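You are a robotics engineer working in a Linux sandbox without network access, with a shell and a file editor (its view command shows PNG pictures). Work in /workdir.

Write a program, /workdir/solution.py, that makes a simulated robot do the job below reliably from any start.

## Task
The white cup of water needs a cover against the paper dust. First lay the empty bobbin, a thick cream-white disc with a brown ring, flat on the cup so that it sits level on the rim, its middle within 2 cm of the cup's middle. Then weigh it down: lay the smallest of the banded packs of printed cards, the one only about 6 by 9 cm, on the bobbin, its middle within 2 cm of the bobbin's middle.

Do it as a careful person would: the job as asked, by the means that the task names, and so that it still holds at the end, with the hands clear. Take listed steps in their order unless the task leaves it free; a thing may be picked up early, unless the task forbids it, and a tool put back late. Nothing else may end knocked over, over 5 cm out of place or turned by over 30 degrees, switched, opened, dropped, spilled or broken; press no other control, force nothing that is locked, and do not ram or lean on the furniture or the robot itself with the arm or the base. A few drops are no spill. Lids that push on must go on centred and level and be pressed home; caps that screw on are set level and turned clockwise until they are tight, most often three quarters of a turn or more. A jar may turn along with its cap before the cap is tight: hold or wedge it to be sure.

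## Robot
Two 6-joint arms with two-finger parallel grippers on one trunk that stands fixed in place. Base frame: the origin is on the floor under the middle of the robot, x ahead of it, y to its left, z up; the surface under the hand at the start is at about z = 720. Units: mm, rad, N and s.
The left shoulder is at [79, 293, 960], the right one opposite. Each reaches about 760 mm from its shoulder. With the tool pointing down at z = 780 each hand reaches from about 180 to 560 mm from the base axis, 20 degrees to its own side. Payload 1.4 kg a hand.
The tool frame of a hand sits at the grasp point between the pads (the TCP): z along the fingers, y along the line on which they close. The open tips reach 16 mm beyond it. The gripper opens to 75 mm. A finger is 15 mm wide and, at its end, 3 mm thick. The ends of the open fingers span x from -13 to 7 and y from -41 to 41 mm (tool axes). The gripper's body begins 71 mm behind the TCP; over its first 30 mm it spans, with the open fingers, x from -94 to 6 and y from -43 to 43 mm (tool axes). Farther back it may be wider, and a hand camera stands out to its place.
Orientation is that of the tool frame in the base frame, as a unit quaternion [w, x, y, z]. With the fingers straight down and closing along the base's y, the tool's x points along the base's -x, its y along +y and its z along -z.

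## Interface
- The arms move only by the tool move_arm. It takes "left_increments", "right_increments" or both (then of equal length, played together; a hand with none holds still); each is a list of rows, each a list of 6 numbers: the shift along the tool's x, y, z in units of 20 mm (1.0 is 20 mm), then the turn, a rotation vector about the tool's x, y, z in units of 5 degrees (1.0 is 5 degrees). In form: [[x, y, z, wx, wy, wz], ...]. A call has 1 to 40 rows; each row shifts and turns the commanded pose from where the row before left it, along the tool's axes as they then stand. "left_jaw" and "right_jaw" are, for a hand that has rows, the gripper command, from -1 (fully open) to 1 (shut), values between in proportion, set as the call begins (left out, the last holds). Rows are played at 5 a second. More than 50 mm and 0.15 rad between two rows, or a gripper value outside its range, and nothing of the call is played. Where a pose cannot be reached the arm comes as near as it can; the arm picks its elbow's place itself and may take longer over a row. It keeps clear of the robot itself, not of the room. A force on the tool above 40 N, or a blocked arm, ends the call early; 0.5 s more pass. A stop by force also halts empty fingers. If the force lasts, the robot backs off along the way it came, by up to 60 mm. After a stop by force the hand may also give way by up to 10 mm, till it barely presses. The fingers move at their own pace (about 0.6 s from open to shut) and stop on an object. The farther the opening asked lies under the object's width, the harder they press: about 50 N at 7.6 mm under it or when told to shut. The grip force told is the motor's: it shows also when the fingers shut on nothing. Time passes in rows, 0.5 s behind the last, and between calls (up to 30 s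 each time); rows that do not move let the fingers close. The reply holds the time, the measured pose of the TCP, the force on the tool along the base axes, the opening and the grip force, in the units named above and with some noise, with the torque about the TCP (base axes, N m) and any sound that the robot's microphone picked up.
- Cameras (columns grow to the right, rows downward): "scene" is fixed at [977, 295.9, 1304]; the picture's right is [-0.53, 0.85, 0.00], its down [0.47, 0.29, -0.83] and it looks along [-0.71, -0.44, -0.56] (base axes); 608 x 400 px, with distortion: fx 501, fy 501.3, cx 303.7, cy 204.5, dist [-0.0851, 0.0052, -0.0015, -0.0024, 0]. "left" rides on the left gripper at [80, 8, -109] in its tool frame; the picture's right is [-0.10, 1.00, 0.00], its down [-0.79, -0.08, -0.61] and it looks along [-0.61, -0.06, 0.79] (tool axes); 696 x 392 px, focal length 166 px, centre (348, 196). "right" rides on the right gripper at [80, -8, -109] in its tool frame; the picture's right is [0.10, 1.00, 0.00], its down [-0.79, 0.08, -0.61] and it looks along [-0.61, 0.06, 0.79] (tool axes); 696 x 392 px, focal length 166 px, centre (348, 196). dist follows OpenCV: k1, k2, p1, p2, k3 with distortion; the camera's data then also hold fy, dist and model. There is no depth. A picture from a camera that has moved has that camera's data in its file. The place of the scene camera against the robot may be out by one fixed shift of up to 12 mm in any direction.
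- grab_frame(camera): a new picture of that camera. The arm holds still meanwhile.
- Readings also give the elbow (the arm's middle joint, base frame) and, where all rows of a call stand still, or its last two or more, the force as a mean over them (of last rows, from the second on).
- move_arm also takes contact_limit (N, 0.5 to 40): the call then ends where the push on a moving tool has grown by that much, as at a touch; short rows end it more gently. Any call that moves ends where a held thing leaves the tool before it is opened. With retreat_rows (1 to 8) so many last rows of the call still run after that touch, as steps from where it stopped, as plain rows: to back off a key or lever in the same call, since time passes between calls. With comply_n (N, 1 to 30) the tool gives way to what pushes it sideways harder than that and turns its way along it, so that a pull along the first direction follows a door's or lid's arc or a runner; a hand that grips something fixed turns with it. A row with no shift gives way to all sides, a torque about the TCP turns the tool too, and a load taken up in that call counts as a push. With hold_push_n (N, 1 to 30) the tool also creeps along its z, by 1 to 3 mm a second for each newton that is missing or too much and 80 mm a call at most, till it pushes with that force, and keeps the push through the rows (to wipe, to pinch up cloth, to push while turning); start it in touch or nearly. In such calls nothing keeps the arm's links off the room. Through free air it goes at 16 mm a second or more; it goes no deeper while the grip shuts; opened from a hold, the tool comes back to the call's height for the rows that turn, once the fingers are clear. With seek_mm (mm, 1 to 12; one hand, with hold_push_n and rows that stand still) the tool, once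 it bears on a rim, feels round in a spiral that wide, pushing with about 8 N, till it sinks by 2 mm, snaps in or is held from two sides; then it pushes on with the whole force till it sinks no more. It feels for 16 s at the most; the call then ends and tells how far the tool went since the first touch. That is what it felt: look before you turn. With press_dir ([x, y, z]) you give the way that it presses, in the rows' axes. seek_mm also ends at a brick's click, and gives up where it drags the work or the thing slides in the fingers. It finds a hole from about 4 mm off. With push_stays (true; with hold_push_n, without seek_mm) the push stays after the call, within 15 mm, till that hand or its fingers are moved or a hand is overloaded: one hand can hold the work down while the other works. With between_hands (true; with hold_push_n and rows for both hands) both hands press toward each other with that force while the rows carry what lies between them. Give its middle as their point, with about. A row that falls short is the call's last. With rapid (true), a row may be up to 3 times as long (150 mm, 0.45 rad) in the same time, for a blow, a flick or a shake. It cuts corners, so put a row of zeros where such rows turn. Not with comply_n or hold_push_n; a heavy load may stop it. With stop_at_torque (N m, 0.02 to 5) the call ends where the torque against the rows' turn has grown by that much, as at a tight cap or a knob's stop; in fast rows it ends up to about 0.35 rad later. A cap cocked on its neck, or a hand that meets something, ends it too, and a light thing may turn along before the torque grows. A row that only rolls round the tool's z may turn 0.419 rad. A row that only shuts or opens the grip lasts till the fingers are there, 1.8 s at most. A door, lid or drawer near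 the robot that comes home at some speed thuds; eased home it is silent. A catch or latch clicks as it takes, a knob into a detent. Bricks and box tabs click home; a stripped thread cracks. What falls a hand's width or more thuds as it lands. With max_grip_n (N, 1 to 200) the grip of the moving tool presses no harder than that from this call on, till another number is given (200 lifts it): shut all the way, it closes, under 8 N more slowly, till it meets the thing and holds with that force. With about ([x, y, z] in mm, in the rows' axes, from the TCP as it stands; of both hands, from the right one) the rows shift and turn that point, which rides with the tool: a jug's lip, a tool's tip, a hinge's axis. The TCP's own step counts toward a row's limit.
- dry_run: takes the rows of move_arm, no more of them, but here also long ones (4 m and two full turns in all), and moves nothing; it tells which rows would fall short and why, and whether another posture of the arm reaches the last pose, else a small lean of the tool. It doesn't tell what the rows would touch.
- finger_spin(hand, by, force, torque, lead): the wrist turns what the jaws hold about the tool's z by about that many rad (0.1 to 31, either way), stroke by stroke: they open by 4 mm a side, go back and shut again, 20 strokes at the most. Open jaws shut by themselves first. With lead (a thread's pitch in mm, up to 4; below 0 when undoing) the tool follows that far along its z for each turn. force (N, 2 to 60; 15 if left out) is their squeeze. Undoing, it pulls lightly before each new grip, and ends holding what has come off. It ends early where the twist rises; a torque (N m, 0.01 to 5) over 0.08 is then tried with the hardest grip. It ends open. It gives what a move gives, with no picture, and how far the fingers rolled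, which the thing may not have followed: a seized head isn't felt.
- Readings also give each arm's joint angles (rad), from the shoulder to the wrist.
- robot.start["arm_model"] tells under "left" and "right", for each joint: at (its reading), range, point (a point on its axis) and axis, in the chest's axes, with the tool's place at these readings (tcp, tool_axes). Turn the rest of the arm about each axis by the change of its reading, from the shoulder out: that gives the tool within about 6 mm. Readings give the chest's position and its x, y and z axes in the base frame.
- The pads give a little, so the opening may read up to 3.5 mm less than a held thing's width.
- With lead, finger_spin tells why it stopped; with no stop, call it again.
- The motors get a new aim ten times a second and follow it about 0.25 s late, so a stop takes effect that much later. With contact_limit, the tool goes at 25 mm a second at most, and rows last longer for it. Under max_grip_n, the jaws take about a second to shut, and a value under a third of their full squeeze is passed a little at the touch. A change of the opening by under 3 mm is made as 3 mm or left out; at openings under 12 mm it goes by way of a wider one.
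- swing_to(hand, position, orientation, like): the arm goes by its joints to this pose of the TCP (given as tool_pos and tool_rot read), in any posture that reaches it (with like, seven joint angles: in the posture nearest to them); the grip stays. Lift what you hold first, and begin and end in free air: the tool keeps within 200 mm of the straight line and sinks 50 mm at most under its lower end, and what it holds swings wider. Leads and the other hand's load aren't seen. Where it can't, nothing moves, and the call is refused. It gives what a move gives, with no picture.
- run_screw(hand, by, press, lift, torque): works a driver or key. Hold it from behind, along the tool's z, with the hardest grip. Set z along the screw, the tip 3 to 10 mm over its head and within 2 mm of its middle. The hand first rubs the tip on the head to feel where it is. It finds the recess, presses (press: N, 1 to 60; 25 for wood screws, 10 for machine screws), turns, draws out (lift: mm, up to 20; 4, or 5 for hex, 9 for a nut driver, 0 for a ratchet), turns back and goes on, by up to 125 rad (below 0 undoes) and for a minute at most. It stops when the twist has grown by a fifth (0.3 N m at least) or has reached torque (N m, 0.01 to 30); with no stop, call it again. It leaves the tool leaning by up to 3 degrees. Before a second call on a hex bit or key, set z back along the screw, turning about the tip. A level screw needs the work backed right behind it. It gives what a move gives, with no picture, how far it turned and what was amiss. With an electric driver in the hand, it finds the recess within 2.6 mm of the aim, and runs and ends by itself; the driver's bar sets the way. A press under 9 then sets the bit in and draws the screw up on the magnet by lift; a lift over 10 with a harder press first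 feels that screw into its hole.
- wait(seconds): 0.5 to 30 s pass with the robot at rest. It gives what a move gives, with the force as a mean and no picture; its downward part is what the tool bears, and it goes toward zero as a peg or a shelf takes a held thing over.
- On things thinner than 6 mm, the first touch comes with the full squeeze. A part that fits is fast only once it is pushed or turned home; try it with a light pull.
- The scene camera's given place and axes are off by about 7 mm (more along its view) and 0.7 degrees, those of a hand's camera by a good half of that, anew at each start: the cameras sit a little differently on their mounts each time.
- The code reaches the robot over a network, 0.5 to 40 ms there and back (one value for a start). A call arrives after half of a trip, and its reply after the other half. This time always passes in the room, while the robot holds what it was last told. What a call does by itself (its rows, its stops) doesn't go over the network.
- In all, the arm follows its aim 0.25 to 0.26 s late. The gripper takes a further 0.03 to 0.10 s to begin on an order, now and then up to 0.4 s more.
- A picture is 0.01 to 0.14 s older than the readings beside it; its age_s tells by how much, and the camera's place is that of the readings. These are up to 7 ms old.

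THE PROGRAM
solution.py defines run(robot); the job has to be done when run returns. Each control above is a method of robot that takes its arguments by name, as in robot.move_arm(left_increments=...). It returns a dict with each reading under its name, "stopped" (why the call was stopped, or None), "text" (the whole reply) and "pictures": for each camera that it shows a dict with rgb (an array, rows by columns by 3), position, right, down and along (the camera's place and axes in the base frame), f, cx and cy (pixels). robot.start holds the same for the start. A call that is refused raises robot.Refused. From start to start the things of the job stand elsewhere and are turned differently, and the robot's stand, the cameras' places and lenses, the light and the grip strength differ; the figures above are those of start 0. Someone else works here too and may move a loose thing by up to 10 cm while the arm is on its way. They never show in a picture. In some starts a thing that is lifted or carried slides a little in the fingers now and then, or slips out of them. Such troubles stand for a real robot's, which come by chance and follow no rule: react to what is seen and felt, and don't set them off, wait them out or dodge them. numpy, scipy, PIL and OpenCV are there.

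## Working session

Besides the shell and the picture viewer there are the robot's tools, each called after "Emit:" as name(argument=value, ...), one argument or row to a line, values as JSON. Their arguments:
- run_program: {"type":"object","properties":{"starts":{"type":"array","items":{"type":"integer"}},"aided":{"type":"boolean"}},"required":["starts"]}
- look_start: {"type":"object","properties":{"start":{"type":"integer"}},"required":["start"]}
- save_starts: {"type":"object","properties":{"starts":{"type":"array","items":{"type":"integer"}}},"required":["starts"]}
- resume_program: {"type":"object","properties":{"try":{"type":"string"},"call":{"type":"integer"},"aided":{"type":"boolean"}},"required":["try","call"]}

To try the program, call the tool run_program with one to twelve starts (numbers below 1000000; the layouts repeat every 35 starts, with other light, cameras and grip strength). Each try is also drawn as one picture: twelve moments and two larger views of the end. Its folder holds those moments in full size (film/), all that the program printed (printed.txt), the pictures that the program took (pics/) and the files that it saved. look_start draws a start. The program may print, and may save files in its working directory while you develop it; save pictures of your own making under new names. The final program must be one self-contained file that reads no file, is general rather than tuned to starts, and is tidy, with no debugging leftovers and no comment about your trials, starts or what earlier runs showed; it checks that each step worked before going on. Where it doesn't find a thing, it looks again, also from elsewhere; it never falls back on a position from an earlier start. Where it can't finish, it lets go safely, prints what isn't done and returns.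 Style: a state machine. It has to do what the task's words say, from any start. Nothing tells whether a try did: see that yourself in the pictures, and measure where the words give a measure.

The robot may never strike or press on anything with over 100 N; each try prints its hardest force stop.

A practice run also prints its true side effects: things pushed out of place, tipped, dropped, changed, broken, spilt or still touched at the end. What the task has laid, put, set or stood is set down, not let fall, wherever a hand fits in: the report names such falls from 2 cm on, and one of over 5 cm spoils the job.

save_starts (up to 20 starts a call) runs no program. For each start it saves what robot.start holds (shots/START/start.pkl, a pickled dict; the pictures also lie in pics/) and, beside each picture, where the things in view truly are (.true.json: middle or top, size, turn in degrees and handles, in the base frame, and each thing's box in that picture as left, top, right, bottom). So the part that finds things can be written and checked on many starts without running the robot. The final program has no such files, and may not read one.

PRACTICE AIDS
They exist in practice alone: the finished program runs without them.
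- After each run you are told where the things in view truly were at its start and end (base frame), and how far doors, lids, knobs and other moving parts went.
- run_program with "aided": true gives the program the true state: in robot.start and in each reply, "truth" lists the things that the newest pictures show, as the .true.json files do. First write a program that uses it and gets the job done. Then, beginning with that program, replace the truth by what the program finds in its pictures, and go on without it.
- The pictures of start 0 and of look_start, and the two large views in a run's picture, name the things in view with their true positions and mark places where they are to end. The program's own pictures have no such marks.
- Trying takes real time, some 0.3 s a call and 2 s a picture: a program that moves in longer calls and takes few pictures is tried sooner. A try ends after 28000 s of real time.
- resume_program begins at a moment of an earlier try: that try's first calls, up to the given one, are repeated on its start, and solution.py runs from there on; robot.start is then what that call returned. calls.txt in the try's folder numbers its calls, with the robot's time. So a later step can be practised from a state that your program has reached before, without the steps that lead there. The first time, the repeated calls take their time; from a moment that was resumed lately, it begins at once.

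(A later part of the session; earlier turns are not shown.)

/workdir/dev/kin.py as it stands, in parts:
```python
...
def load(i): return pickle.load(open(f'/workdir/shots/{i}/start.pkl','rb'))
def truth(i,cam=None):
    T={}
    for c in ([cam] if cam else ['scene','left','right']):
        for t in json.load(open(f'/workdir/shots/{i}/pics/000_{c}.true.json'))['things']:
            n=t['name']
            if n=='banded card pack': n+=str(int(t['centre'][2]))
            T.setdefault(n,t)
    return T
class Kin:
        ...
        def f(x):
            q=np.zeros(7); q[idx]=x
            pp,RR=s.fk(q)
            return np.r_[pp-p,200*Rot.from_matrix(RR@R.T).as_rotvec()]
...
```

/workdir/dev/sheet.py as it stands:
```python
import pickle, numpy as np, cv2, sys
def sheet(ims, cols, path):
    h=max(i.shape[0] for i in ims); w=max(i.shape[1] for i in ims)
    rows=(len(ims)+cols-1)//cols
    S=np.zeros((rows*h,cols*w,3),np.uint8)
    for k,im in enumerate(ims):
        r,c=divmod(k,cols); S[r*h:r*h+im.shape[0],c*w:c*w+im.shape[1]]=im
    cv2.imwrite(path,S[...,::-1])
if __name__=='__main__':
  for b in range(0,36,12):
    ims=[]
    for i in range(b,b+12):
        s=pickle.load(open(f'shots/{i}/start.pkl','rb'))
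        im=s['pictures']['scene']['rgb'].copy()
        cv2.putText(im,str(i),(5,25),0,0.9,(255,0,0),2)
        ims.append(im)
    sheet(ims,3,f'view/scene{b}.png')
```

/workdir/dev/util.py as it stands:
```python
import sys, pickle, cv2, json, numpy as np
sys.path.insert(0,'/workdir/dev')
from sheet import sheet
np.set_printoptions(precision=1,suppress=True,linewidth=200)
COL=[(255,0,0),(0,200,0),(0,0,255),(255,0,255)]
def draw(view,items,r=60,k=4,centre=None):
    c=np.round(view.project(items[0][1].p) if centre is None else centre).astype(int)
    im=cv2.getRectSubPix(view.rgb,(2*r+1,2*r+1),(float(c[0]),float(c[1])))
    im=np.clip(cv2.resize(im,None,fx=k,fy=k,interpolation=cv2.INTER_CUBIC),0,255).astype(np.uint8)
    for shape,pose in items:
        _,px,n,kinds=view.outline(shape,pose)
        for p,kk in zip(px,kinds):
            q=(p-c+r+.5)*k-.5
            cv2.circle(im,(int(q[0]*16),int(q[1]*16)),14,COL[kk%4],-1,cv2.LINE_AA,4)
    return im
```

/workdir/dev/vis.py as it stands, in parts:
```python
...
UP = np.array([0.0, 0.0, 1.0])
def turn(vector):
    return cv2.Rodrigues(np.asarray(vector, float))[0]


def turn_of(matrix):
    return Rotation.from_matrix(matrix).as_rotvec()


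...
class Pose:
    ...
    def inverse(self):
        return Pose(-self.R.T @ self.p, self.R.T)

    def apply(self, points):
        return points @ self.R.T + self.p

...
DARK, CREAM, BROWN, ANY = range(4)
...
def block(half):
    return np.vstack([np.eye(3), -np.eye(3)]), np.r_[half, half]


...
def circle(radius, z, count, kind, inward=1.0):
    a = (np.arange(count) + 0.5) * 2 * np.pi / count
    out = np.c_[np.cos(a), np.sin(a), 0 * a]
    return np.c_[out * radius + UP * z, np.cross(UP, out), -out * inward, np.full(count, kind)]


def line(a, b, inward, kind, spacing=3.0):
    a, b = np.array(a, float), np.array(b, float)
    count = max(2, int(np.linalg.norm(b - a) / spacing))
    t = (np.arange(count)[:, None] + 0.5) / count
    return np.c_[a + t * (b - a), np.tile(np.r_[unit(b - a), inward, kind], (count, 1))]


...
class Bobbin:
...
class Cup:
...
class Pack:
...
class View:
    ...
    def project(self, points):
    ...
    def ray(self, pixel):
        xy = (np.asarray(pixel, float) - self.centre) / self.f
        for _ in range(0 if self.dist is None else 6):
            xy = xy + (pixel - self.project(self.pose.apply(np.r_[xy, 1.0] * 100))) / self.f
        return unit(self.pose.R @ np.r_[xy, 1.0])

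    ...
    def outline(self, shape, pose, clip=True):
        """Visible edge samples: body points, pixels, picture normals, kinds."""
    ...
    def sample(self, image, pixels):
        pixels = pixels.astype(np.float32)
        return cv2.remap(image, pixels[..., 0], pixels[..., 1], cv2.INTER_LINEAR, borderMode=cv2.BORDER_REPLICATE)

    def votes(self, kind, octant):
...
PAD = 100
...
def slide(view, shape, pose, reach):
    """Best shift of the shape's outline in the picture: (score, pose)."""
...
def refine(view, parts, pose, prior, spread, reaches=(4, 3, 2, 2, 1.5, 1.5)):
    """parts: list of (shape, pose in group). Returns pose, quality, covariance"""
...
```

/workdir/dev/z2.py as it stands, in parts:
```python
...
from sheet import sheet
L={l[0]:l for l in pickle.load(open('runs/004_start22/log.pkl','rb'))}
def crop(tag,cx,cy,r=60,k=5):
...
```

View /workdir/view/m.png

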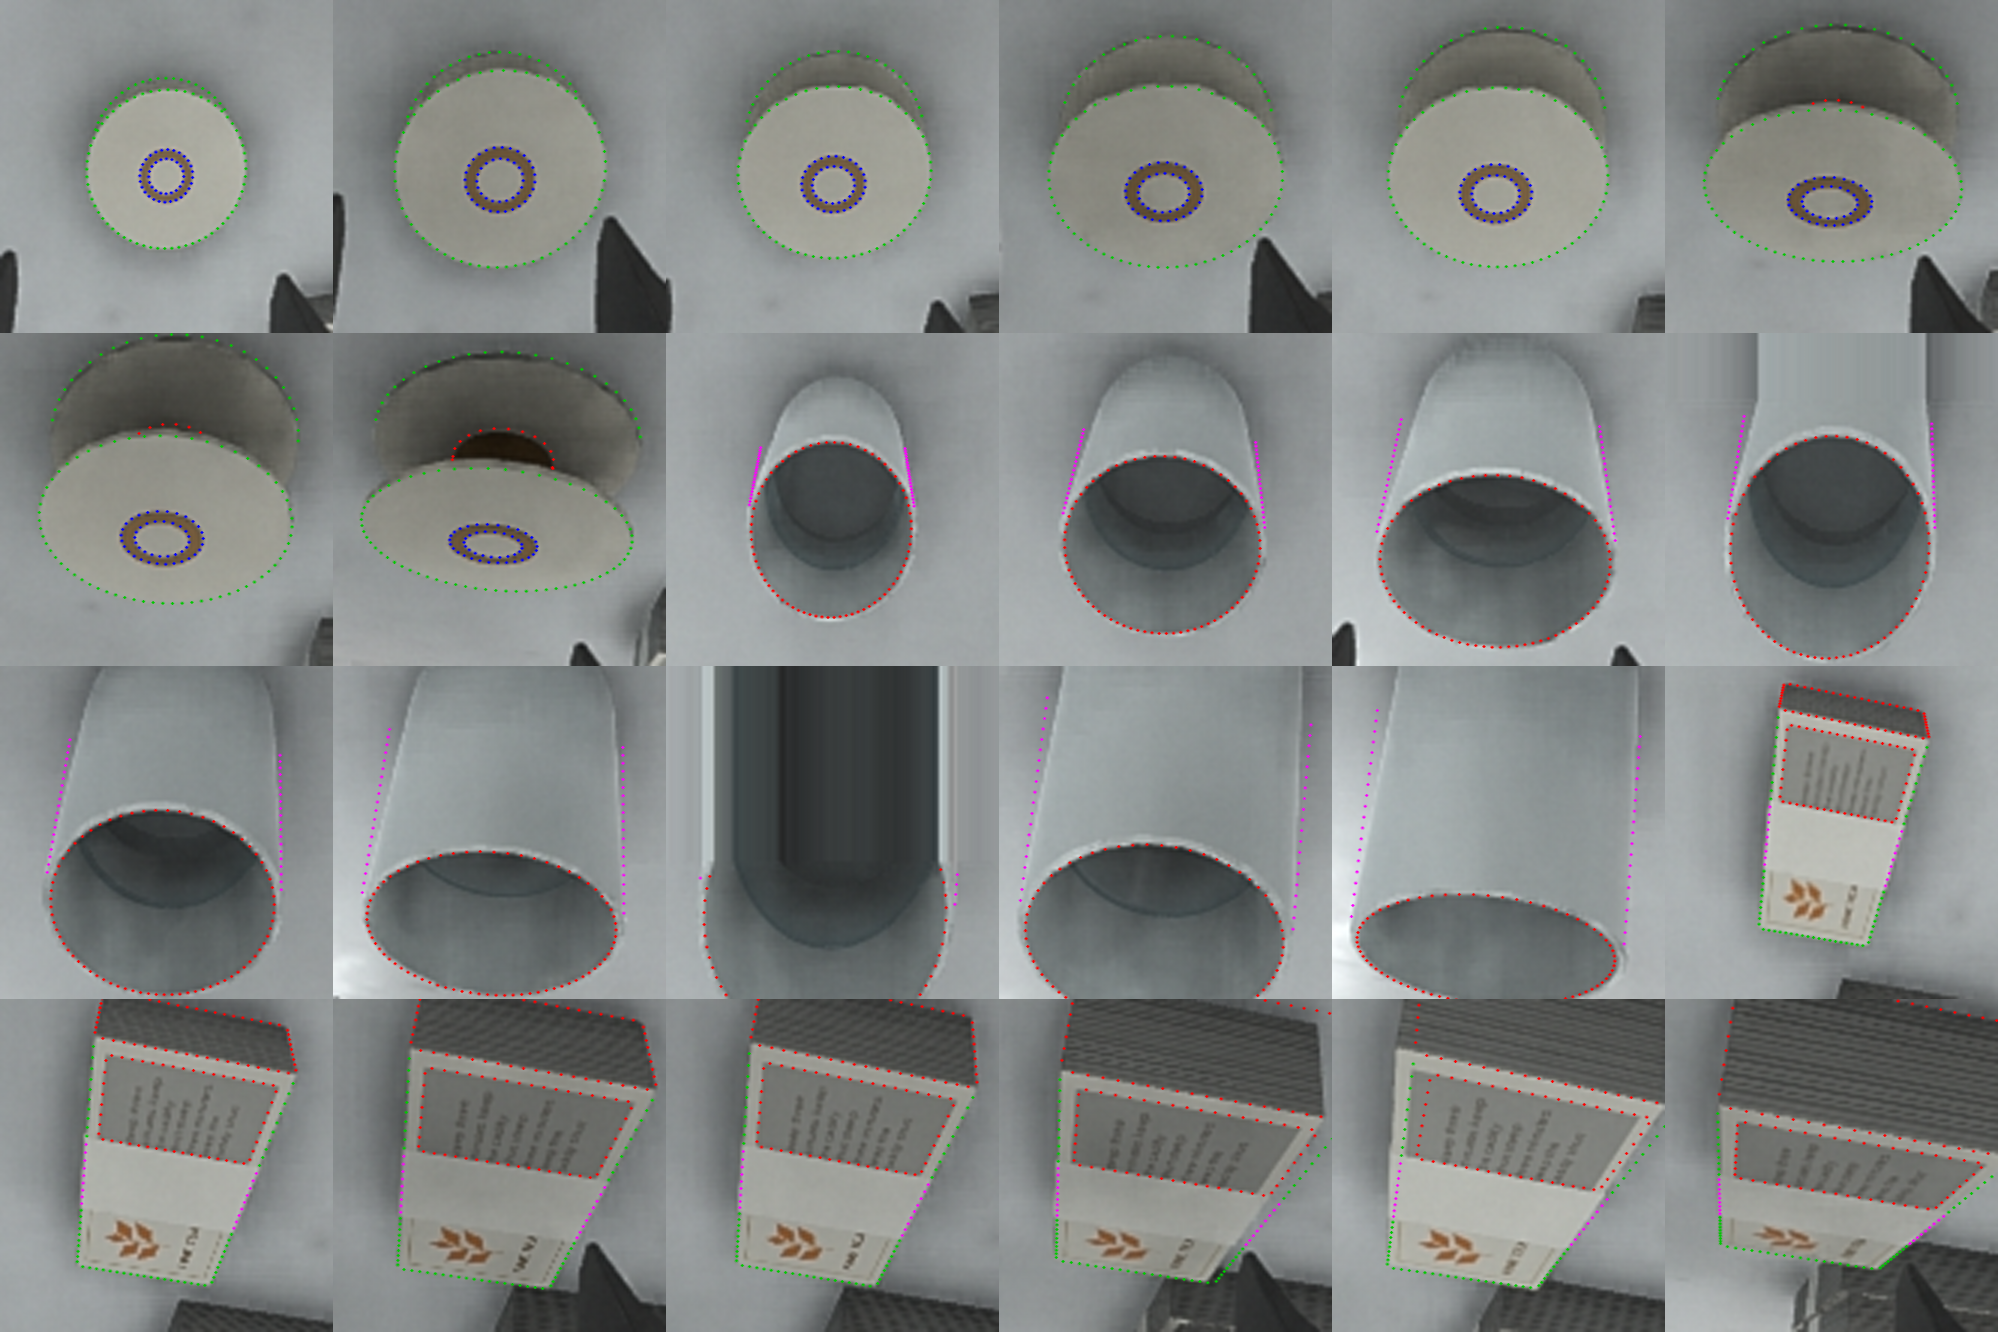

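```bash
cd /workdir && cat > dev/t2.py <<'E'
from util import *
from vis import *
from kin import load, truth
def tpose(t): return Pose(t['centre'],turn(UP*np.radians(t['yaw'])))
def qR(q): return Rotation.from_quat([q[1],q[2],q[3],q[0]]).as_matrix()
def parts_of(things):
    parts=[]
    for t in things:
        sh={'empty bobbin':Bobbin(),'wetting cup':Cup(),'small banded card pack':Pack(),'banded card pack':Pack((75,55,15),False)}.get(t['name'])
        if sh is not None: parts.append((sh,tpose(t)))
    return parts
def fingers(tool,gap=37.5):
    out=[]
    for s in (1,-1):
        n=np.array([[0,-s,0],[0,s,0.42],[1,0,0],[-1,0,1.0],[0,0,1],[0,0,-1.]]); 
        o=np.array([-gap+3,gap+8+0.42*16,12,20+16,21,200.])
        out.append(((n,o),tool))
    out.append((block(np.array([60,70,60.])),tool@Pose([-45,0,-125])))
    return out
def fitcam(v,parts,tool):
    v.screens=fingers(tool)+[(s.solids[0],p) for s,p in parts if s.name!='bobbin']
    best=[]
    for ry in (-6,-3,0,3,6):
      for rz in (-3,0,3):
        G=Pose(tool.p,turn(tool.R@np.radians([0,-ry,-rz])))@Pose(-tool.p)
        tot=np.zeros((41,41),np.float32);n=0
        v.screens=fingers(tool)
        for s,p in parts:
            if s.name=='pack' and not s.print_ and p.p[2]<820: continue
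            _,px,nm,kinds=v.outline(s,G@p)
            oc=np.round(np.arctan2(nm[:,1],nm[:,0])*8/np.pi).astype(int)%16
            for (a,b),o,k in zip(np.round(px).astype(int)+PAD-20,oc,kinds): tot+=v.votes(k,o)[b:b+41,a:a+41]; n+=1
        dv,du=np.unravel_index(tot.argmax(),tot.shape)
        sp=v.pose.R@np.array([-(dv-20),du-20,0])/v.f[0]*0.85
        best.append((tot.max()/max(n,1),Pose(v.pose.p,turn(sp))@Pose(-v.pose.p)@G))
    best.sort(key=lambda x:-x[0])
    P2=[(s,Pose(-tool.p)@p) for s,p in parts if not(s.name=='pack' and not s.print_ and p.p[2]<820)]
    r=[refine(v,P2,G@Pose(tool.p),Pose(tool.p),[15,15,15,.1,.1,.1],reaches=(6,5,4,3,3,2,2,1.5,1.5)) for _,G in best[:5]]
    Q,q,C=max(r,key=lambda x:x[1])
    T=Pose(tool.p)@Q.inverse()
    return T,q,C
if __name__=='__main__':
  res={'left':[],'right':[]}
  for i in range(40):
    s=load(i); parts=parts_of([dict(t,name=t['name']) for t in truth(i).values()]); line_=f'{i:2d} '
    for side in ('left','right'):
        v=View(s['pictures'][side]); tool=Pose(s[side+'_tool_pos'],qR(s[side+'_tool_rot']))
        T,q,C=fitcam(v,parts,tool)
        e=np.r_[np.degrees(tool.R.T@turn_of(T.R)),T.apply(tool.p)-tool.p]
        line_+=f'{side[0]} q={q:.2f} {e} | '
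        if q>0.55: res[side].append(e)
    print(line_)
  for k,e in res.items(): print(k,len(e),np.mean(e,0),np.std(e,0))
  for l in pickle.load(open('runs/003_start0/log.pkl','rb')):
    if ':right' not in l[0]: continue
    v=View(l[4]['pictures']['right']); pk=l[4]['pictures']['right']
    tool=Pose(l[2],l[3]); T,q,C=fitcam(v,parts_of(l[4]['truth']),tool)
    print(l[2],'%.2f'%q,np.degrees(tool.R.T@turn_of(T.R)),T.apply(tool.p)-tool.p,'cam z',T.apply(v.pose.p)[2],v.pose.p[2])
E
python3 dev/t2.py
```

```text
 0 l q=0.72 [-1.4  4.7  1.3 -2.8 10.2  3.8] | r q=0.36 [  3.5  -5.3   6.1 -28.6   9.9  -0.5] | 
 1 l q=0.76 [ 0.4  0.7 -1.6 -3.5 -4.2  4.7] | r q=0.46 [ 1.4  0.1  1.3 10.2 -5.5 -8.8] | 
 2 l q=0.73 [-0.   0.8 -3.2  1.7 -0.  -3.7] | r q=0.56 [  2.1   4.4   0.5  -0.4 -10.1   4.4] | 
 3 l q=0.71 [-0.4 -1.1  0.1 -0.1 -3.9 -0.9] | r q=0.59 [-2.3 -0.3  2.4  2.3  6.7  2.6] | 
 4 l q=0.68 [ -1.   -3.3  -1.1  -7.4 -14.3   4.1] | r q=0.63 [ 2.  -1.1  0.6  5.   1.2  0.2] | 
 5 l q=0.73 [-0.3 -0.2  1.2 -3.1  1.5  1.2] | r q=0.58 [  1.3   3.4  -3.3  15.  -20.9   8.5] | 
 6 l q=0.76 [-5.   2.4  1.1  2.3 10.7  1.4] | r q=0.58 [ 0.6  3.7 -0.1  2.9 -2.   6.1] | 
 7 l q=0.72 [-0.5  3.3  3.6 -0.7 -3.1 -3.1] | r q=0.66 [ 1.8 -0.9 -0.6  0.6 -1.8  1. ] | 
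 8 l q=0.69 [ 2.1 -0.1 -1.7 -6.8 -6.2  8.5] | r q=0.54 [-1.3  1.5  2.9 -0.6 -2.8  2.8] | 
 9 l q=0.67 [  1.9  -2.6   1.5 -10.  -12.2  10.6] | r q=0.64 [-0.1 -2.6 -0.1  5.5 -0.6 -6.3] | 
10 l q=0.69 [ 0.1 -1.4 -2.5 -6.5 -1.4 -4.3] | r q=0.62 [ 0.5  0.8  2.5  1.3 -3.  -6.2] | 
11 l q=0.75 [  0.2  -2.3   1.2  -2.1 -11.7  -2.4] | r q=0.69 [ 2.9 -6.9 -0.  -0.4 -2.6 -2. ] | 
12 l q=0.71 [-2.   1.8 -3.7  6.   5.8 -4.8] | r q=0.73 [ 2.7  3.5 -3.  -4.1 -0.5  1.5] | 
13 l q=0.72 [-3.7  2.  -3.5  2.7  7.1 -0.6] | r q=0.68 [-0.6 -4.8  2.2 -3.7  9.6 -0.5] | 
14 l q=0.77 [-2.   1.8  0.8  5.2  5.1 -1.9] | r q=0.66 [-0.9 -4.4  0.9  0.2 10.5 -4.4] | 
15 l q=0.65 [ 0.5 -2.1 -1.3 -0.4 -9.   6. ] | r q=0.78 [ 3.1  2.1 -2.5 -7.2 -4.2  4.5] | 
16 l q=0.74 [-1.  -0.1 -2.2  5.  -0.9 -7.3] | r q=0.66 [-1.8  1.1 -0.8  3.5 -1.5 -2.7] | 
17 l q=0.79 [0.5 2.1 2.1 0.8 1.1 1.9] | r q=0.60 [-0.6 -3.2 -1.1 -2.4 -3.5  5.5] | 
18 l q=0.60 [  0.5  -2.9   0.5  -4.3 -29.2   0.4] | r q=0.68 [-0.5  0.5 -2.8 -5.1 -0.6  3.5] | 
19 l q=0.71 [ 1.5 -1.7  3.4 -7.8 -6.5  3.4] | r q=0.69 [-0.7  0.8  3.4  0.8 -1.1 -1.8] | 
20 l q=0.67 [-2.5 -0.8 -2.  -3.9 -4.3  0.3] | r q=0.72 [ 0.5  0.2  0.1  5.1  4.5 -6.6] | 
21 l q=0.64 [-2.8 -0.2 -0.5 -1.3 -0.3  3.6] | r q=0.61 [-0.7 -1.5 -0.2 -0.4  2.5 -1. ] | 
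22 l q=0.72 [-1.1  1.8 -4.4  2.2 -0.1 -0.5] | r q=0.63 [ 0.5  3.6 -2.8  5.   0.1  2.6] | 
23 l q=0.75 [ 0.5 -0.3  1.1 -7.6 -6.1 -0.5] | r q=0.74 [-0.4  2.1  0.5 -4.8  2.2  6.1] | 
24 l q=0.75 [-5.3 -0.2  1.3  1.5  2.6  7.1] | r q=0.62 [-0.8  1.1 -3.3  1.3 -4.8  4.1] | 
25 l q=0.48 [ -3.1  -0.4  -6.2 -11.9 -16.3  18. ] | r q=0.64 [ 1.8  1.3 -1.5  4.3 -1.7 -9.2] | 
26 l q=0.74 [-3.9  1.4  0.7 -4.9  9.7 -5.5] | r q=0.75 [ 0.9 -0.5  0.6  8.7 -2.   5.2] | 
27 l q=0.66 [ -0.2   1.4  -1.  -12.5   2.8   3.1] | r q=0.23 [  4.2   4.5   0.   -4.8 -10.5  17.4] | 
28 l q=0.74 [ 0.8 -1.  -0.2  4.  -2.2 -6.3] | r q=0.63 [-0.6 -1.1 -3.2 -1.  -1.5 -3. ] | 
29 l q=0.69 [-3.4  0.8  1.2 -3.8  2.4  5.2] | r q=0.73 [ 1.3 -0.6  1.3 -2.1 -3.9  5.5] | 
30 l q=0.63 [ 0.3  2.3 -4.1 -4.4 -6.7  1.7] | r q=0.66 [ 2.1 -0.5 -3.5  1.  -2.9  7.9] | 
31 l q=0.74 [ 0.3 -2.3 -2.2 -3.9 -2.7  1.8] | r q=0.70 [-1.4 -0.7  3.5 -0.2  0.6  4. ] | 
32 l q=0.75 [ 0.  -0.2 -1.1 -5.7 -0.6  3.9] | r q=0.68 [-0.1  1.1 -1.6  1.1 -5.5  5.9] | 
33 l q=0.75 [-0.8  0.2 -4.9 -0.3 -0.1  1.7] | r q=0.55 [-2.1 -4.5  2.3 -5.9 13.4  6.7] | 
34 l q=0.66 [-0.3 -4.9 -3.4  1.4 -8.  -5.4] | r q=0.73 [-1.2 -0.1  0.7  5.3 -0.4 -5.1] | 
35 l q=0.69 [-4.3  3.   0.6  2.8  6.1 -3.9] | r q=0.35 [  3.6  -5.2   6.1 -30.4   7.5   3.6] | 
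36 l q=0.74 [ 1.2  0.5 -1.   2.7 -3.3 -4.4] | r q=0.61 [ 2.5 -0.5  1.3  1.8 -3.1 -2. ] | 
37 l q=0.74 [-0.6  0.7 -2.7  7.9  3.5  1.4] | r q=0.50 [  1.6   4.2   0.8   0.5 -10.2  -2. ] | 
38 l q=0.78 [ -0.6  -1.2   0.1   5.9   2.5 -11.6] | r q=0.69 [-2.3 -0.2  2.4 -0.9 -1.4  1.9] | 
39 l q=0.77 [-0.4 -2.7 -1.  -4.5 -3.5  1.5] | r q=0.70 [ 2.   0.4 -0.3 -1.3  0.   9.8] | 
left 39 [-0.8  0.  -0.7 -1.4 -1.8  0.3] [1.8 2.  2.1 4.7 7.4 4.6]
right 33 [ 0.4  0.  -0.2  1.1 -1.3  1.2] [1.5 2.5 2.  4.2 5.3 4.8]
[ 433. -117.  883.] 0.59 [-0.2 -4.7  1.2] [0.2 8.8 7.5] cam z 923.1130072659292 926.8
[ 433. -117.  813.] 0.60 [-0.  -4.7  0.9] [-0.   8.8  7.6] cam z 856.525453829521 859.7
[ 433. -117.  773.] 0.60 [-0.4 -4.4  1.1] [-0.2  8.3  7.4] cam z 816.7893507933558 819.4
[ 600. -350.  850.] 0.78 [-1.4 -5.9  1.4] [-1.2 -0.8 18. ] cam z 829.5317073843953 825.4
[ 600. -350.  810.] 0.49 [ 0.4 -1.3 -0.8] [ 0. -0.  0.] cam z 785.7631571025323 788.6
[ 600. -350.  790.] 0.53 [ 0.2 -3.4 -1.8] [ 0.9 10.9 -0.1] cam z 759.391369700784 767.2
[ 600. -350.  780.] 0.54 [-1.8 -3.  -1.8] [-5.2 -9.8 -0. ] cam z 749.0064061056818 755.9
[ 600. -350.  770.] 0.43 [-0.5 -7.3 -3.3] [-3.5 -4.4  0. ] cam z 730.0308715817661 746.4
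[ 600. -350.  760.] 0.49 [-1.1 -3.3 -1.7] [-2.1  2.8 -0. ] cam z 728.255304166409 735.9
[ 600. -350.  750.] 0.37 [-0.8 -2.7 -2.3] [-2.2  2.  -0. ] cam z 720.063961064035 726.2
[ 600. -350.  745.] 0.35 [-0.8 -2.7 -2.5] [-2.5  1.6  0. ] cam z 718.103795007764 724.1
[ 600. -350.  740.] 0.37 [ 0.2 -1.5 -1.5] [ 0.7  8.6 -0. ] cam z 720.6678169321931 724.0
```

```bash
cd /workdir && cat > dev/t3.py <<'E'
from util import *
from vis import *
from t2 import tpose, fingers
from scipy.optimize import minimize
class Cup2:
    name='cup'; half=37.5
    def __init__(s,top=36.3,foot=32,bore=34.3,water=3.0,floor=-33,floor_r=30):
        s.top,s.foot,s.bore,s.water,s.floor,s.floor_r=top,foot,bore,water,floor,floor_r; s.solids=[]
    def edges(s,eye):
        rows=[circle(s.bore,s.half,72,DARK)]
        k=(s.top-s.foot)/75; r_eye=s.top+k*(eye[2]-s.half)
        bearing=np.arctan2(eye[1],eye[0]); spread=np.arccos(min(1,r_eye/np.hypot(*eye[:2])))
        for a in (bearing-spread,bearing+spread):
            o=np.array([np.cos(a),np.sin(a),0]); rows.append(line(o*(s.top-k*67)+UP*(s.half-67),o*s.top+UP*s.half,-o,ANY))
        w=circle(s.bore-k*(s.half-s.water),s.water,48,DARK)
        t=(s.half-w[:,2])/(eye[2]-w[:,2]); x=w[:,:2]+t[:,None]*(eye[:2]-w[:,:2])
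        rows.append(w[np.linalg.norm(x,axis=1)<s.bore-2])
        return np.vstack(rows)
def mkb(ring0=8,ring1=12,core=14,flange=1.5):
    b=Bobbin.__new__(Bobbin); b.ring=(ring0,ring1); b.core=core; b.flange=flange; b.__init__(); return b
def mkp(a=15,b=41,w=26):
    p=Pack(); p.panel=(a,b,w); p.band=a; return p
data={'b':[],'c':[],'k':[]}
for d in ('runs/004_start22','runs/004_start32','runs/004_start19'):
  for l in pickle.load(open(d+'/log.pkl','rb')):
    if ':right' not in l[0]: continue
    key=l[0][0]; name,sh={'b':('empty bobbin',mkb()),'c':('wetting cup',Cup2()),'k':('small banded card pack',mkp())}[key]
    pic=l[4]['pictures']['right']; v=View(pic); t=[t for t in l[4]['truth'] if t['name']==name]
    if not t: continue
    P=tpose(t[0]); c=[]
    for s in (0.93,1,1.07):
        for a in (-4,0,4):
          for b in (-4,0,4):
            rv=v.pose.R[:,0]*np.radians(a)+UP*np.radians(b)
            c.append(slide(v,sh,Pose(v.pose.p+turn(rv)@(P.p-v.pose.p)*s,turn(rv)@P.R),30))
    c.sort(key=lambda x:-x[0])
    Q,q,C=max([refine(v,[(sh,Pose([0,0,0]))],p,P,[25,25,25,.1,.1,.1]) for s,p in c[:4]],key=lambda x:x[1])
    v._maps={}
    if q>0.6 and np.linalg.norm(Q.p-v.pose.p)<215: data[key].append((v,Q,P))
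print({k:len(v) for k,v in data.items()})
def scan(key,mk,base,name,vals):
    out=[]
    for x in vals:
        sh=mk(**{**base,name:x}); out.append(np.mean([refine(v,[(sh,Pose([0,0,0]))],Q,P,[25,25,25,.1,.1,.1],reaches=(2,1.5,1.5))[1] for v,Q,P in data[key]]))
    print(key,name,' '.join(f'{x:g}:{o:.3f}' for x,o in zip(vals,out))); base[name]=vals[int(np.argmax(out))]
B={}
scan('c',Cup2,B,'water',np.arange(-12,13,2.)); scan('c',Cup2,B,'foot',np.arange(30,35,.5)); scan('c',Cup2,B,'bore',np.arange(33,35.6,.25));scan('c',Cup2,B,'foot',np.arange(30,35,.5)); scan('c',Cup2,B,'water',B['water']+np.arange(-2,2.1,.5))
B={}
scan('b',mkb,B,'ring0',np.arange(7,9.1,.25)); scan('b',mkb,B,'ring1',np.arange(11,13.1,.25)); scan('b',mkb,B,'core',np.arange(12,17,.5)); scan('b',mkb,B,'flange',np.arange(1,3.1,.5))
B={}
scan('k',mkp,B,'a',np.arange(13,17,.5)); scan('k',mkp,B,'b',np.arange(40,43,.25)); scan('k',mkp,B,'w',np.arange(25,28,.25))
# texture
acc=[]
for v,Q,P in data['k']:
    g=np.stack(np.meshgrid(np.arange(-50,50,.2),np.arange(35,-35,-.2)),-1); X=Q.apply(np.dstack([g,np.full(g.shape[:2],15.)]))
    if (v.pose.p-Q.p)[2]>90: acc.append(v.sample(v.rgb,v.project(X)))
tex=np.mean(acc,0); cv2.imwrite('view/tex.png',np.clip(tex*1.3,0,255)[...,::-1])
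from kin import load
ims=[]
for side in ('left','right'):
    A=np.array([load(i)['pictures'][side]['rgb'][150:280,230:470].mean(2) for i in range(40)])
    ims+= [cv2.resize(np.dstack([np.median(A,0)]*3).astype(np.uint8),None,fx=3,fy=3,interpolation=cv2.INTER_CUBIC),cv2.resize(load(5)['pictures'][side]['rgb'][150:280,230:470],None,fx=3,fy=3,interpolation=cv2.INTER_CUBIC)]
ims.append(np.clip(tex*1.3,0,255).astype(np.uint8))
sheet(ims,2,'view/m.png')
E
python3 dev/t3.py
```

```text
{'b': 21, 'c': 14, 'k': 12}
c water -12:0.742 -10:0.737 -8:0.728 -6:0.721 -4:0.717 -2:0.717 0:0.757 2:0.745 4:0.705 6:0.703 8:0.699 10:0.693 12:0.685
c foot 30:0.734 30.5:0.729 31:0.728 31.5:0.738 32:0.757 32.5:0.767 33:0.756 33.5:0.736 34:0.701 34.5:0.669
c bore 33:0.702 33.25:0.722 33.5:0.740 33.75:0.755 34:0.763 34.25:0.767 34.5:0.765 34.75:0.757 35:0.742 35.25:0.725 35.5:0.694
c foot 30:0.732 30.5:0.726 31:0.727 31.5:0.740 32:0.759 32.5:0.767 33:0.755 33.5:0.735 34:0.699 34.5:0.667
c water -2:0.722 -1.5:0.731 -1:0.743 -0.5:0.759 0:0.767 0.5:0.766 1:0.758 1.5:0.742 2:0.723
b ring0 7:0.778 7.25:0.795 7.5:0.806 7.75:0.808 8:0.803 8.25:0.788 8.5:0.770 8.75:0.750 9:0.731
b ring1 11:0.731 11.25:0.760 11.5:0.785 11.75:0.804 12:0.808 12.25:0.802 12.5:0.784 12.75:0.761 13:0.736
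b core 12:0.807 12.5:0.809 13:0.811 13.5:0.811 14:0.808 14.5:0.805 15:0.802 15.5:0.801 16:0.801 16.5:0.802
b flange 1:0.807 1.5:0.811 2:0.813 2.5:0.815 3:0.815
k a 13:0.771 13.5:0.790 14:0.804 14.5:0.808 15:0.802 15.5:0.788 16:0.774 16.5:0.758
k b 40:0.803 40.25:0.810 40.5:0.814 40.75:0.814 41:0.808 41.25:0.798 41.5:0.784 41.75:0.773 42:0.760 42.25:0.749 42.5:0.743 42.75:0.738
k w 25:0.767 25.25:0.777 25.5:0.791 25.75:0.804 26:0.814 26.25:0.820 26.5:0.820 26.75:0.813 27:0.802 27.25:0.786 27.5:0.772 27.75:0.761[ WARN:0@23.071] global loadsave.cpp:1063 imwrite_ Unsupported depth image for selected encoder is fallbacked to CV_8U.
```

View /workdir/view/m.png

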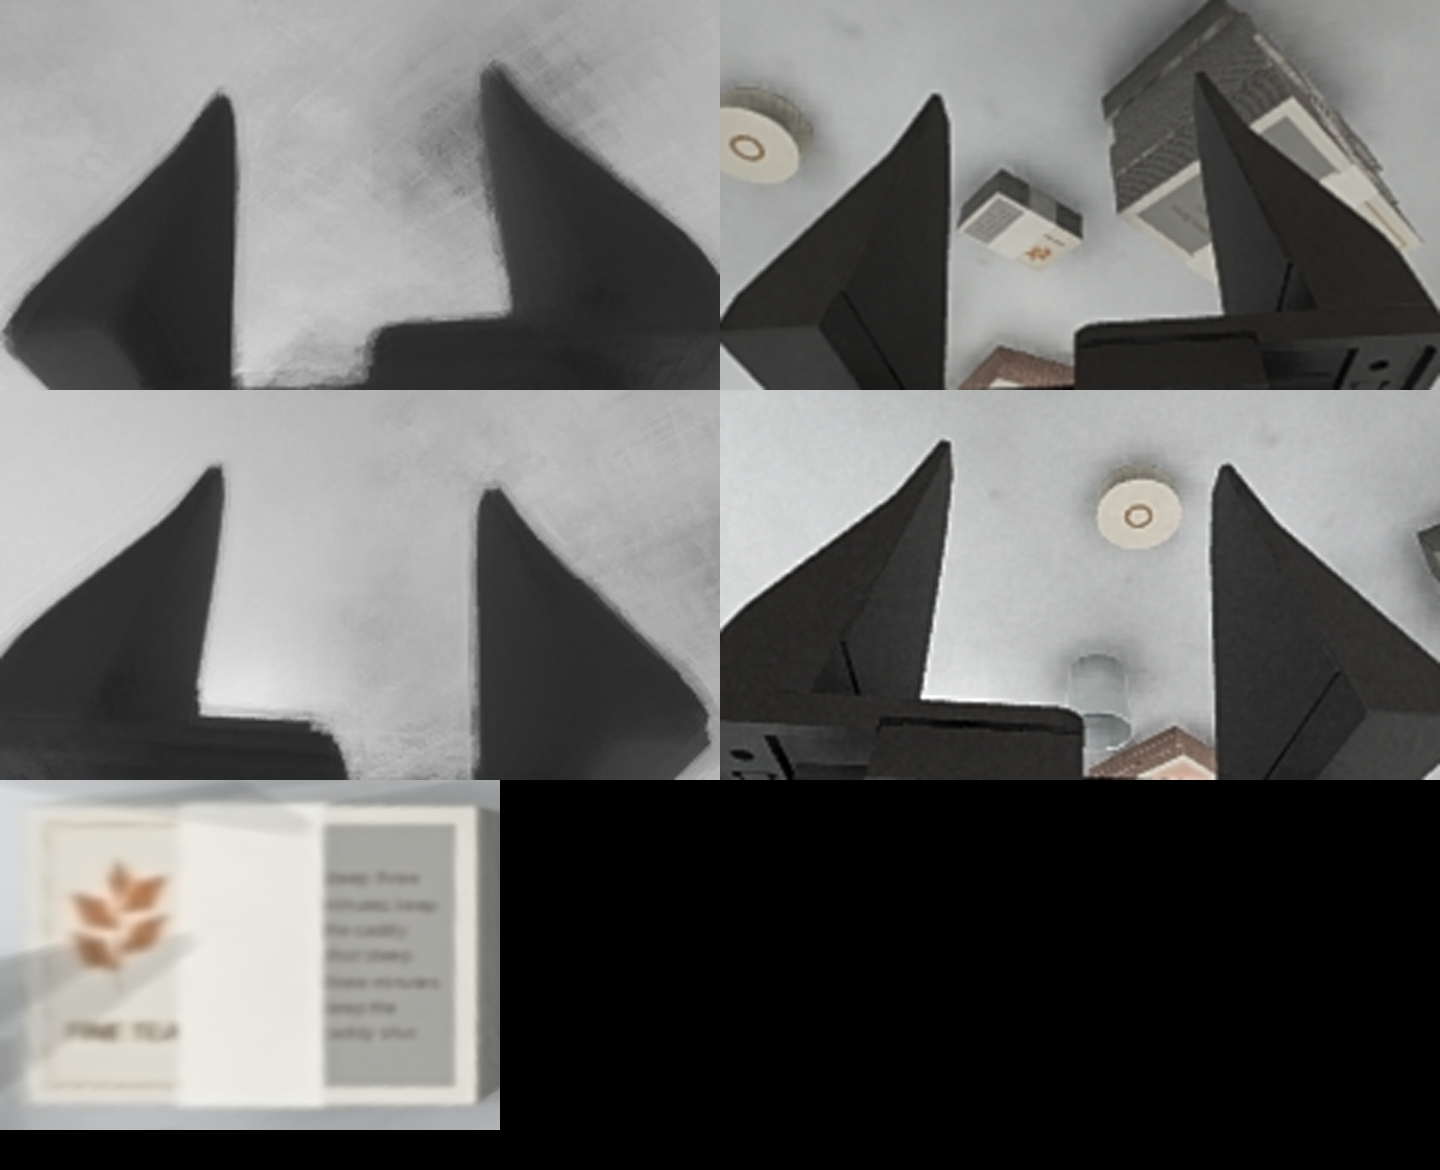

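```bash
cd /workdir && cat > dev/t4.py <<'E'
from util import *
from vis import *
from kin import load
from t2 import qR
for side in ('right','left'):
    S=[load(i) for i in range(40)]
    rel=[Pose(s[side+'_tool_pos'],qR(s[side+'_tool_rot'])).inverse()@View(s['pictures'][side]).pose for s in S]
    print(side,np.mean([r.p for r in rel],0),np.std([r.p for r in rel],0)); M=Rotation.from_matrix([r.R for r in rel]).mean().as_matrix(); print(np.round(M*1000)/1)
    cam=Pose(np.mean([r.p for r in rel],0),M)
    A=np.array([cv2.resize(s['pictures'][side]['rgb'].mean(2).astype(np.float32),None,fx=4,fy=4,interpolation=cv2.INTER_LINEAR)/np.percentile(s['pictures'][side]['rgb'][150:200,300:400].mean(2),70) for s in S])
    m=(A<0.6).mean(0)>0.5
    v=View(S[0]['pictures'][side],cam)
    for row in (171,172,173,174,175,176,177,178,179,180,181,182,183,184,186,188,190,193,196,200,205,210,220,230,240):
        r=m[row*4+2]; out=f'{row} '
        for sg,rng in ((-1,range(348*4,200*4,-1)),(1,range(348*4,500*4))):
            xs=[x for x in rng if r[x]]
            if not xs: out+=' '*60; continue
            a=xs[0]; b=a
            while r[b+sg] and abs(b-a)<400: b+=sg
            d=v.ray(np.array([(a+.5-sg*.5)/4-.5,row+.125])); X=cam.p+d*(sg*37.5-cam.p[1])/d[1]
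            d=v.ray(np.array([(b+.5+sg*.5)/4-.5,row+.125])); Y=cam.p+d*(6-cam.p[0])/d[0]
            out+=f' in {X} out {Y}'.ljust(60)
        print(out)
E
python3 dev/t4.py
```

```text
bash:  1636 Killed                     python3 dev/t4.py
```

```bash
cd /workdir && sed -i "s/A=np.array(\[cv2.resize(s\['pictures'\]\[side\]\['rgb'\].mean(2).astype(np.float32),None,fx=4,fy=4,interpolation=cv2.INTER_LINEAR)\/np.percentile(s\['pictures'\]\[side\]\['rgb'\]\[150:200,300:400\].mean(2),70) for s in S\])/A=sum((cv2.resize(s['pictures'][side]['rgb'].mean(2).astype(np.float32),None,fx=4,fy=4,interpolation=cv2.INTER_LINEAR)\/np.percentile(s['pictures'][side]['rgb'][150:200,300:400].mean(2),70)<0.6).astype(np.uint8) for s in S)/; s/m=(A<0.6).mean(0)>0.5/m=A>20/" dev/t4.py && python3 dev/t4.py
```

```text
right [  80.1   -7.9 -109.1] [0.3 0.3 0.1]
[[  98. -787. -609.]
 [ 995.   77.   60.]
 [  -0. -612.  791.]]
171                                                                                                                         
172                                                                                                                         
173                                                                                                                         
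174                                                                                                                         
175  in [  9.1 -37.5   4.9] out [  6.  -39.2   9.8]                                                                         
176  in [  4.9 -37.5  10.2] out [  6.  -40.8   7.9]                                                                         
177  in [  3.6 -37.5  10.8] out [  6.  -41.    6.3]                                                                         
178  in [  2.8 -37.5  10.5] out [  6.  -41.3   4.8]                                                                         
179  in [  1.4 -37.5  11.1] out [  6.  -41.5   3.2]                                                                         
180  in [  0.6 -37.5  10.9] out [  6.  -41.9   1.7]                                                                         
181  in [ -0.9 -37.5  11.5] out [  6.  -42.1   0.2]                                                                         
182  in [ -1.7 -37.5  11.2] out [  6.  -42.5  -1.3]                                                                         
183  in [ -2.6 -37.5  11. ] out [  6.  -42.7  -2.7]              in [ 4.8 37.5 10.8] out [ 6.  41.8  9.7]                   
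184  in [ -4.  -37.5  11.6] out [  6.  -42.9  -4.1]              in [ 3.5 37.5 11.3] out [ 6.  42.1  8.2]                   
186  in [ -5.8 -37.5  11.1] out [  6.  -43.3  -6.8]              in [ 0.8 37.5 12.2] out [ 6.  42.6  5.3]                   
188  in [ -7.  -37.5   9.7] out [  6.  -43.8  -9.5]              in [-1.2 37.5 11.9] out [ 6.  43.2  2.5]                   
190  in [ -6.9 -37.5   6.6] out [  6.  -44.5 -12.1]              in [-3.2 37.5 11.6] out [ 6.  43.5 -0.2]                   
193  in [ -9.5 -37.5   5.8] out [  6.  -45.7 -15.8]              in [-4.9 37.5  9.4] out [ 6.  44.5 -4.2]                   
196  in [-11.5 -37.5   4.1] out [  6.  -47.2 -19.5]              in [-6.7 37.5  7.3] out [ 6.  45.2 -7.9]                   
200  in [-13.1 -37.5   0.6] out [  6. -49. -24.]                 in [-9.4 37.5  5. ] out [  6.   46.8 -12.6]                
205  in [-16.2 -37.5  -2.4] out [  6.  -51.2 -29.3]              in [-12.2  37.5   1.4] out [  6.   48.8 -18.1]             
210  in [-18.6 -37.5  -6. ] out [  6.  -53.3 -34.2]              in [-14.9  37.5  -2.1] out [  6.   50.7 -23.2]             
220  in [-23.2 -37.5 -13.2] out [  6.  -57.1 -42.9]              in [-19.8  37.5  -9.4] out [  6.   54.9 -32.5]             
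230  in [-27.7 -37.5 -20. ] out [  6.  -59.4 -50.4]              in [-25.1  37.5 -16. ] out [  6.   58.4 -40.6]             
240  in [-31.2 -37.5 -27.1] out [  6.  -60.3 -56.9]              in [-30.1  37.5 -22.4] out [  6.   61.6 -48. ]             
left [  80.1    7.8 -109.7] [0.3 0.3 0.2]
[[ -97. -787. -609.]
 [ 995.  -77.  -59.]
 [  -0. -612.  791.]]
171                                                              in [11.4 37.5  6.6] out [ 6.  40.2 15.7]                   
172                                                              in [11.5 37.5  4.8] out [ 6.  42.5 13.6]                   
173                                                              in [ 7.  37.5 11. ] out [ 6.  43.5 11.7]                   
174                                                              in [ 3.6 37.5 15.1] out [ 6.  43.5 10.1]                   
175                                                              in [ 1.7 37.5 16.7] out [ 6.  43.5  8.5]                   
176                                                              in [ 0.8 37.5 16.4] out [ 6.  43.9  6.8]                   
177                                                              in [-0.1 37.5 16.2] out [ 6.  44.1  5.2]                   
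178                                                              in [-0.9 37.5 15.9] out [ 6.  44.3  3.7]                   
179                                                              in [-1.8 37.5 15.7] out [ 6.  44.5  2.2]                   
180                                                              in [-2.7 37.5 15.4] out [ 6.  44.9  0.6]                   
181                                                              in [-4.8 37.5 17.1] out [ 6.  45.1 -0.8]                   
182  in [  3.8 -37.5  13.5] out [  6.  -39.1  10.3]              in [-6.4 37.5 17.8] out [ 6.  45.3 -2.3]                   
183  in [  1.2 -37.5  15.8] out [  6.  -39.9   8.9]              in [-6.7 37.5 16.5] out [ 6.  45.6 -3.7]                   
184  in [  0.2 -37.5  15.6] out [  6.  -40.2   7.4]              in [-7.6 37.5 16.3] out [ 6.  46.  -5.1]                   
186  in [ -2.3 -37.5  16. ] out [  6.  -41.    4.5]              in [-8.8 37.5 14.8] out [ 6.  46.7 -7.9]                   
188  in [ -4.4 -37.5  15.8] out [  6.  -41.4   1.7]              in [-10.6  37.5  14.3] out [  6.   47.  -10.5]             
190  in [ -5.6 -37.5  14.3] out [  6.  -42.4  -1. ]              in [-15.4  37.5  17.7] out [  6.   48.2 -13.2]             
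193  in [ -7.8 -37.5  12.6] out [  6.  -42.7  -5. ]              in [-18.3  37.5  16.9] out [  6.   49.2 -16.9]             
196  in [-10.  -37.5  11. ] out [  6.  -43.5  -8.7]              in [-15.4  37.5   8.4] out [  6.   51.4 -20.6]             
200  in [-12.8 -37.5   8.6] out [  6.  -44.9 -13.4]              in [-19.1  37.5   7.3] out [  6.   52.6 -25. ]             
205  in [-15.7 -37.5   4.9] out [  6.  -47.4 -18.8]              in [-25.5  37.5   7.7] out [  6.   54.4 -30.2]             
210  in [-19.  -37.5   1.8] out [  6.  -48.8 -24. ]              in [-26.4  37.5   1.8] out [  6.   55.5 -35. ]             
220  in [-23.5 -37.5  -6.4] out [  6.  -52.5 -33.3]              in [-26.6  37.5 -10.5] out [  6.   58.8 -43.7]             
230  in [-28.3 -37.5 -13.8] out [  6.  -56.7 -41.4]              in [-28.9  37.5 -19.5] out [  6.   60.8 -51.1]             
240  in [-33.  -37.5 -20.8] out [  6.  -59.5 -48.7]              in [-31.7  37.5 -27.3] out [  6.   61.4 -57.6]             
```

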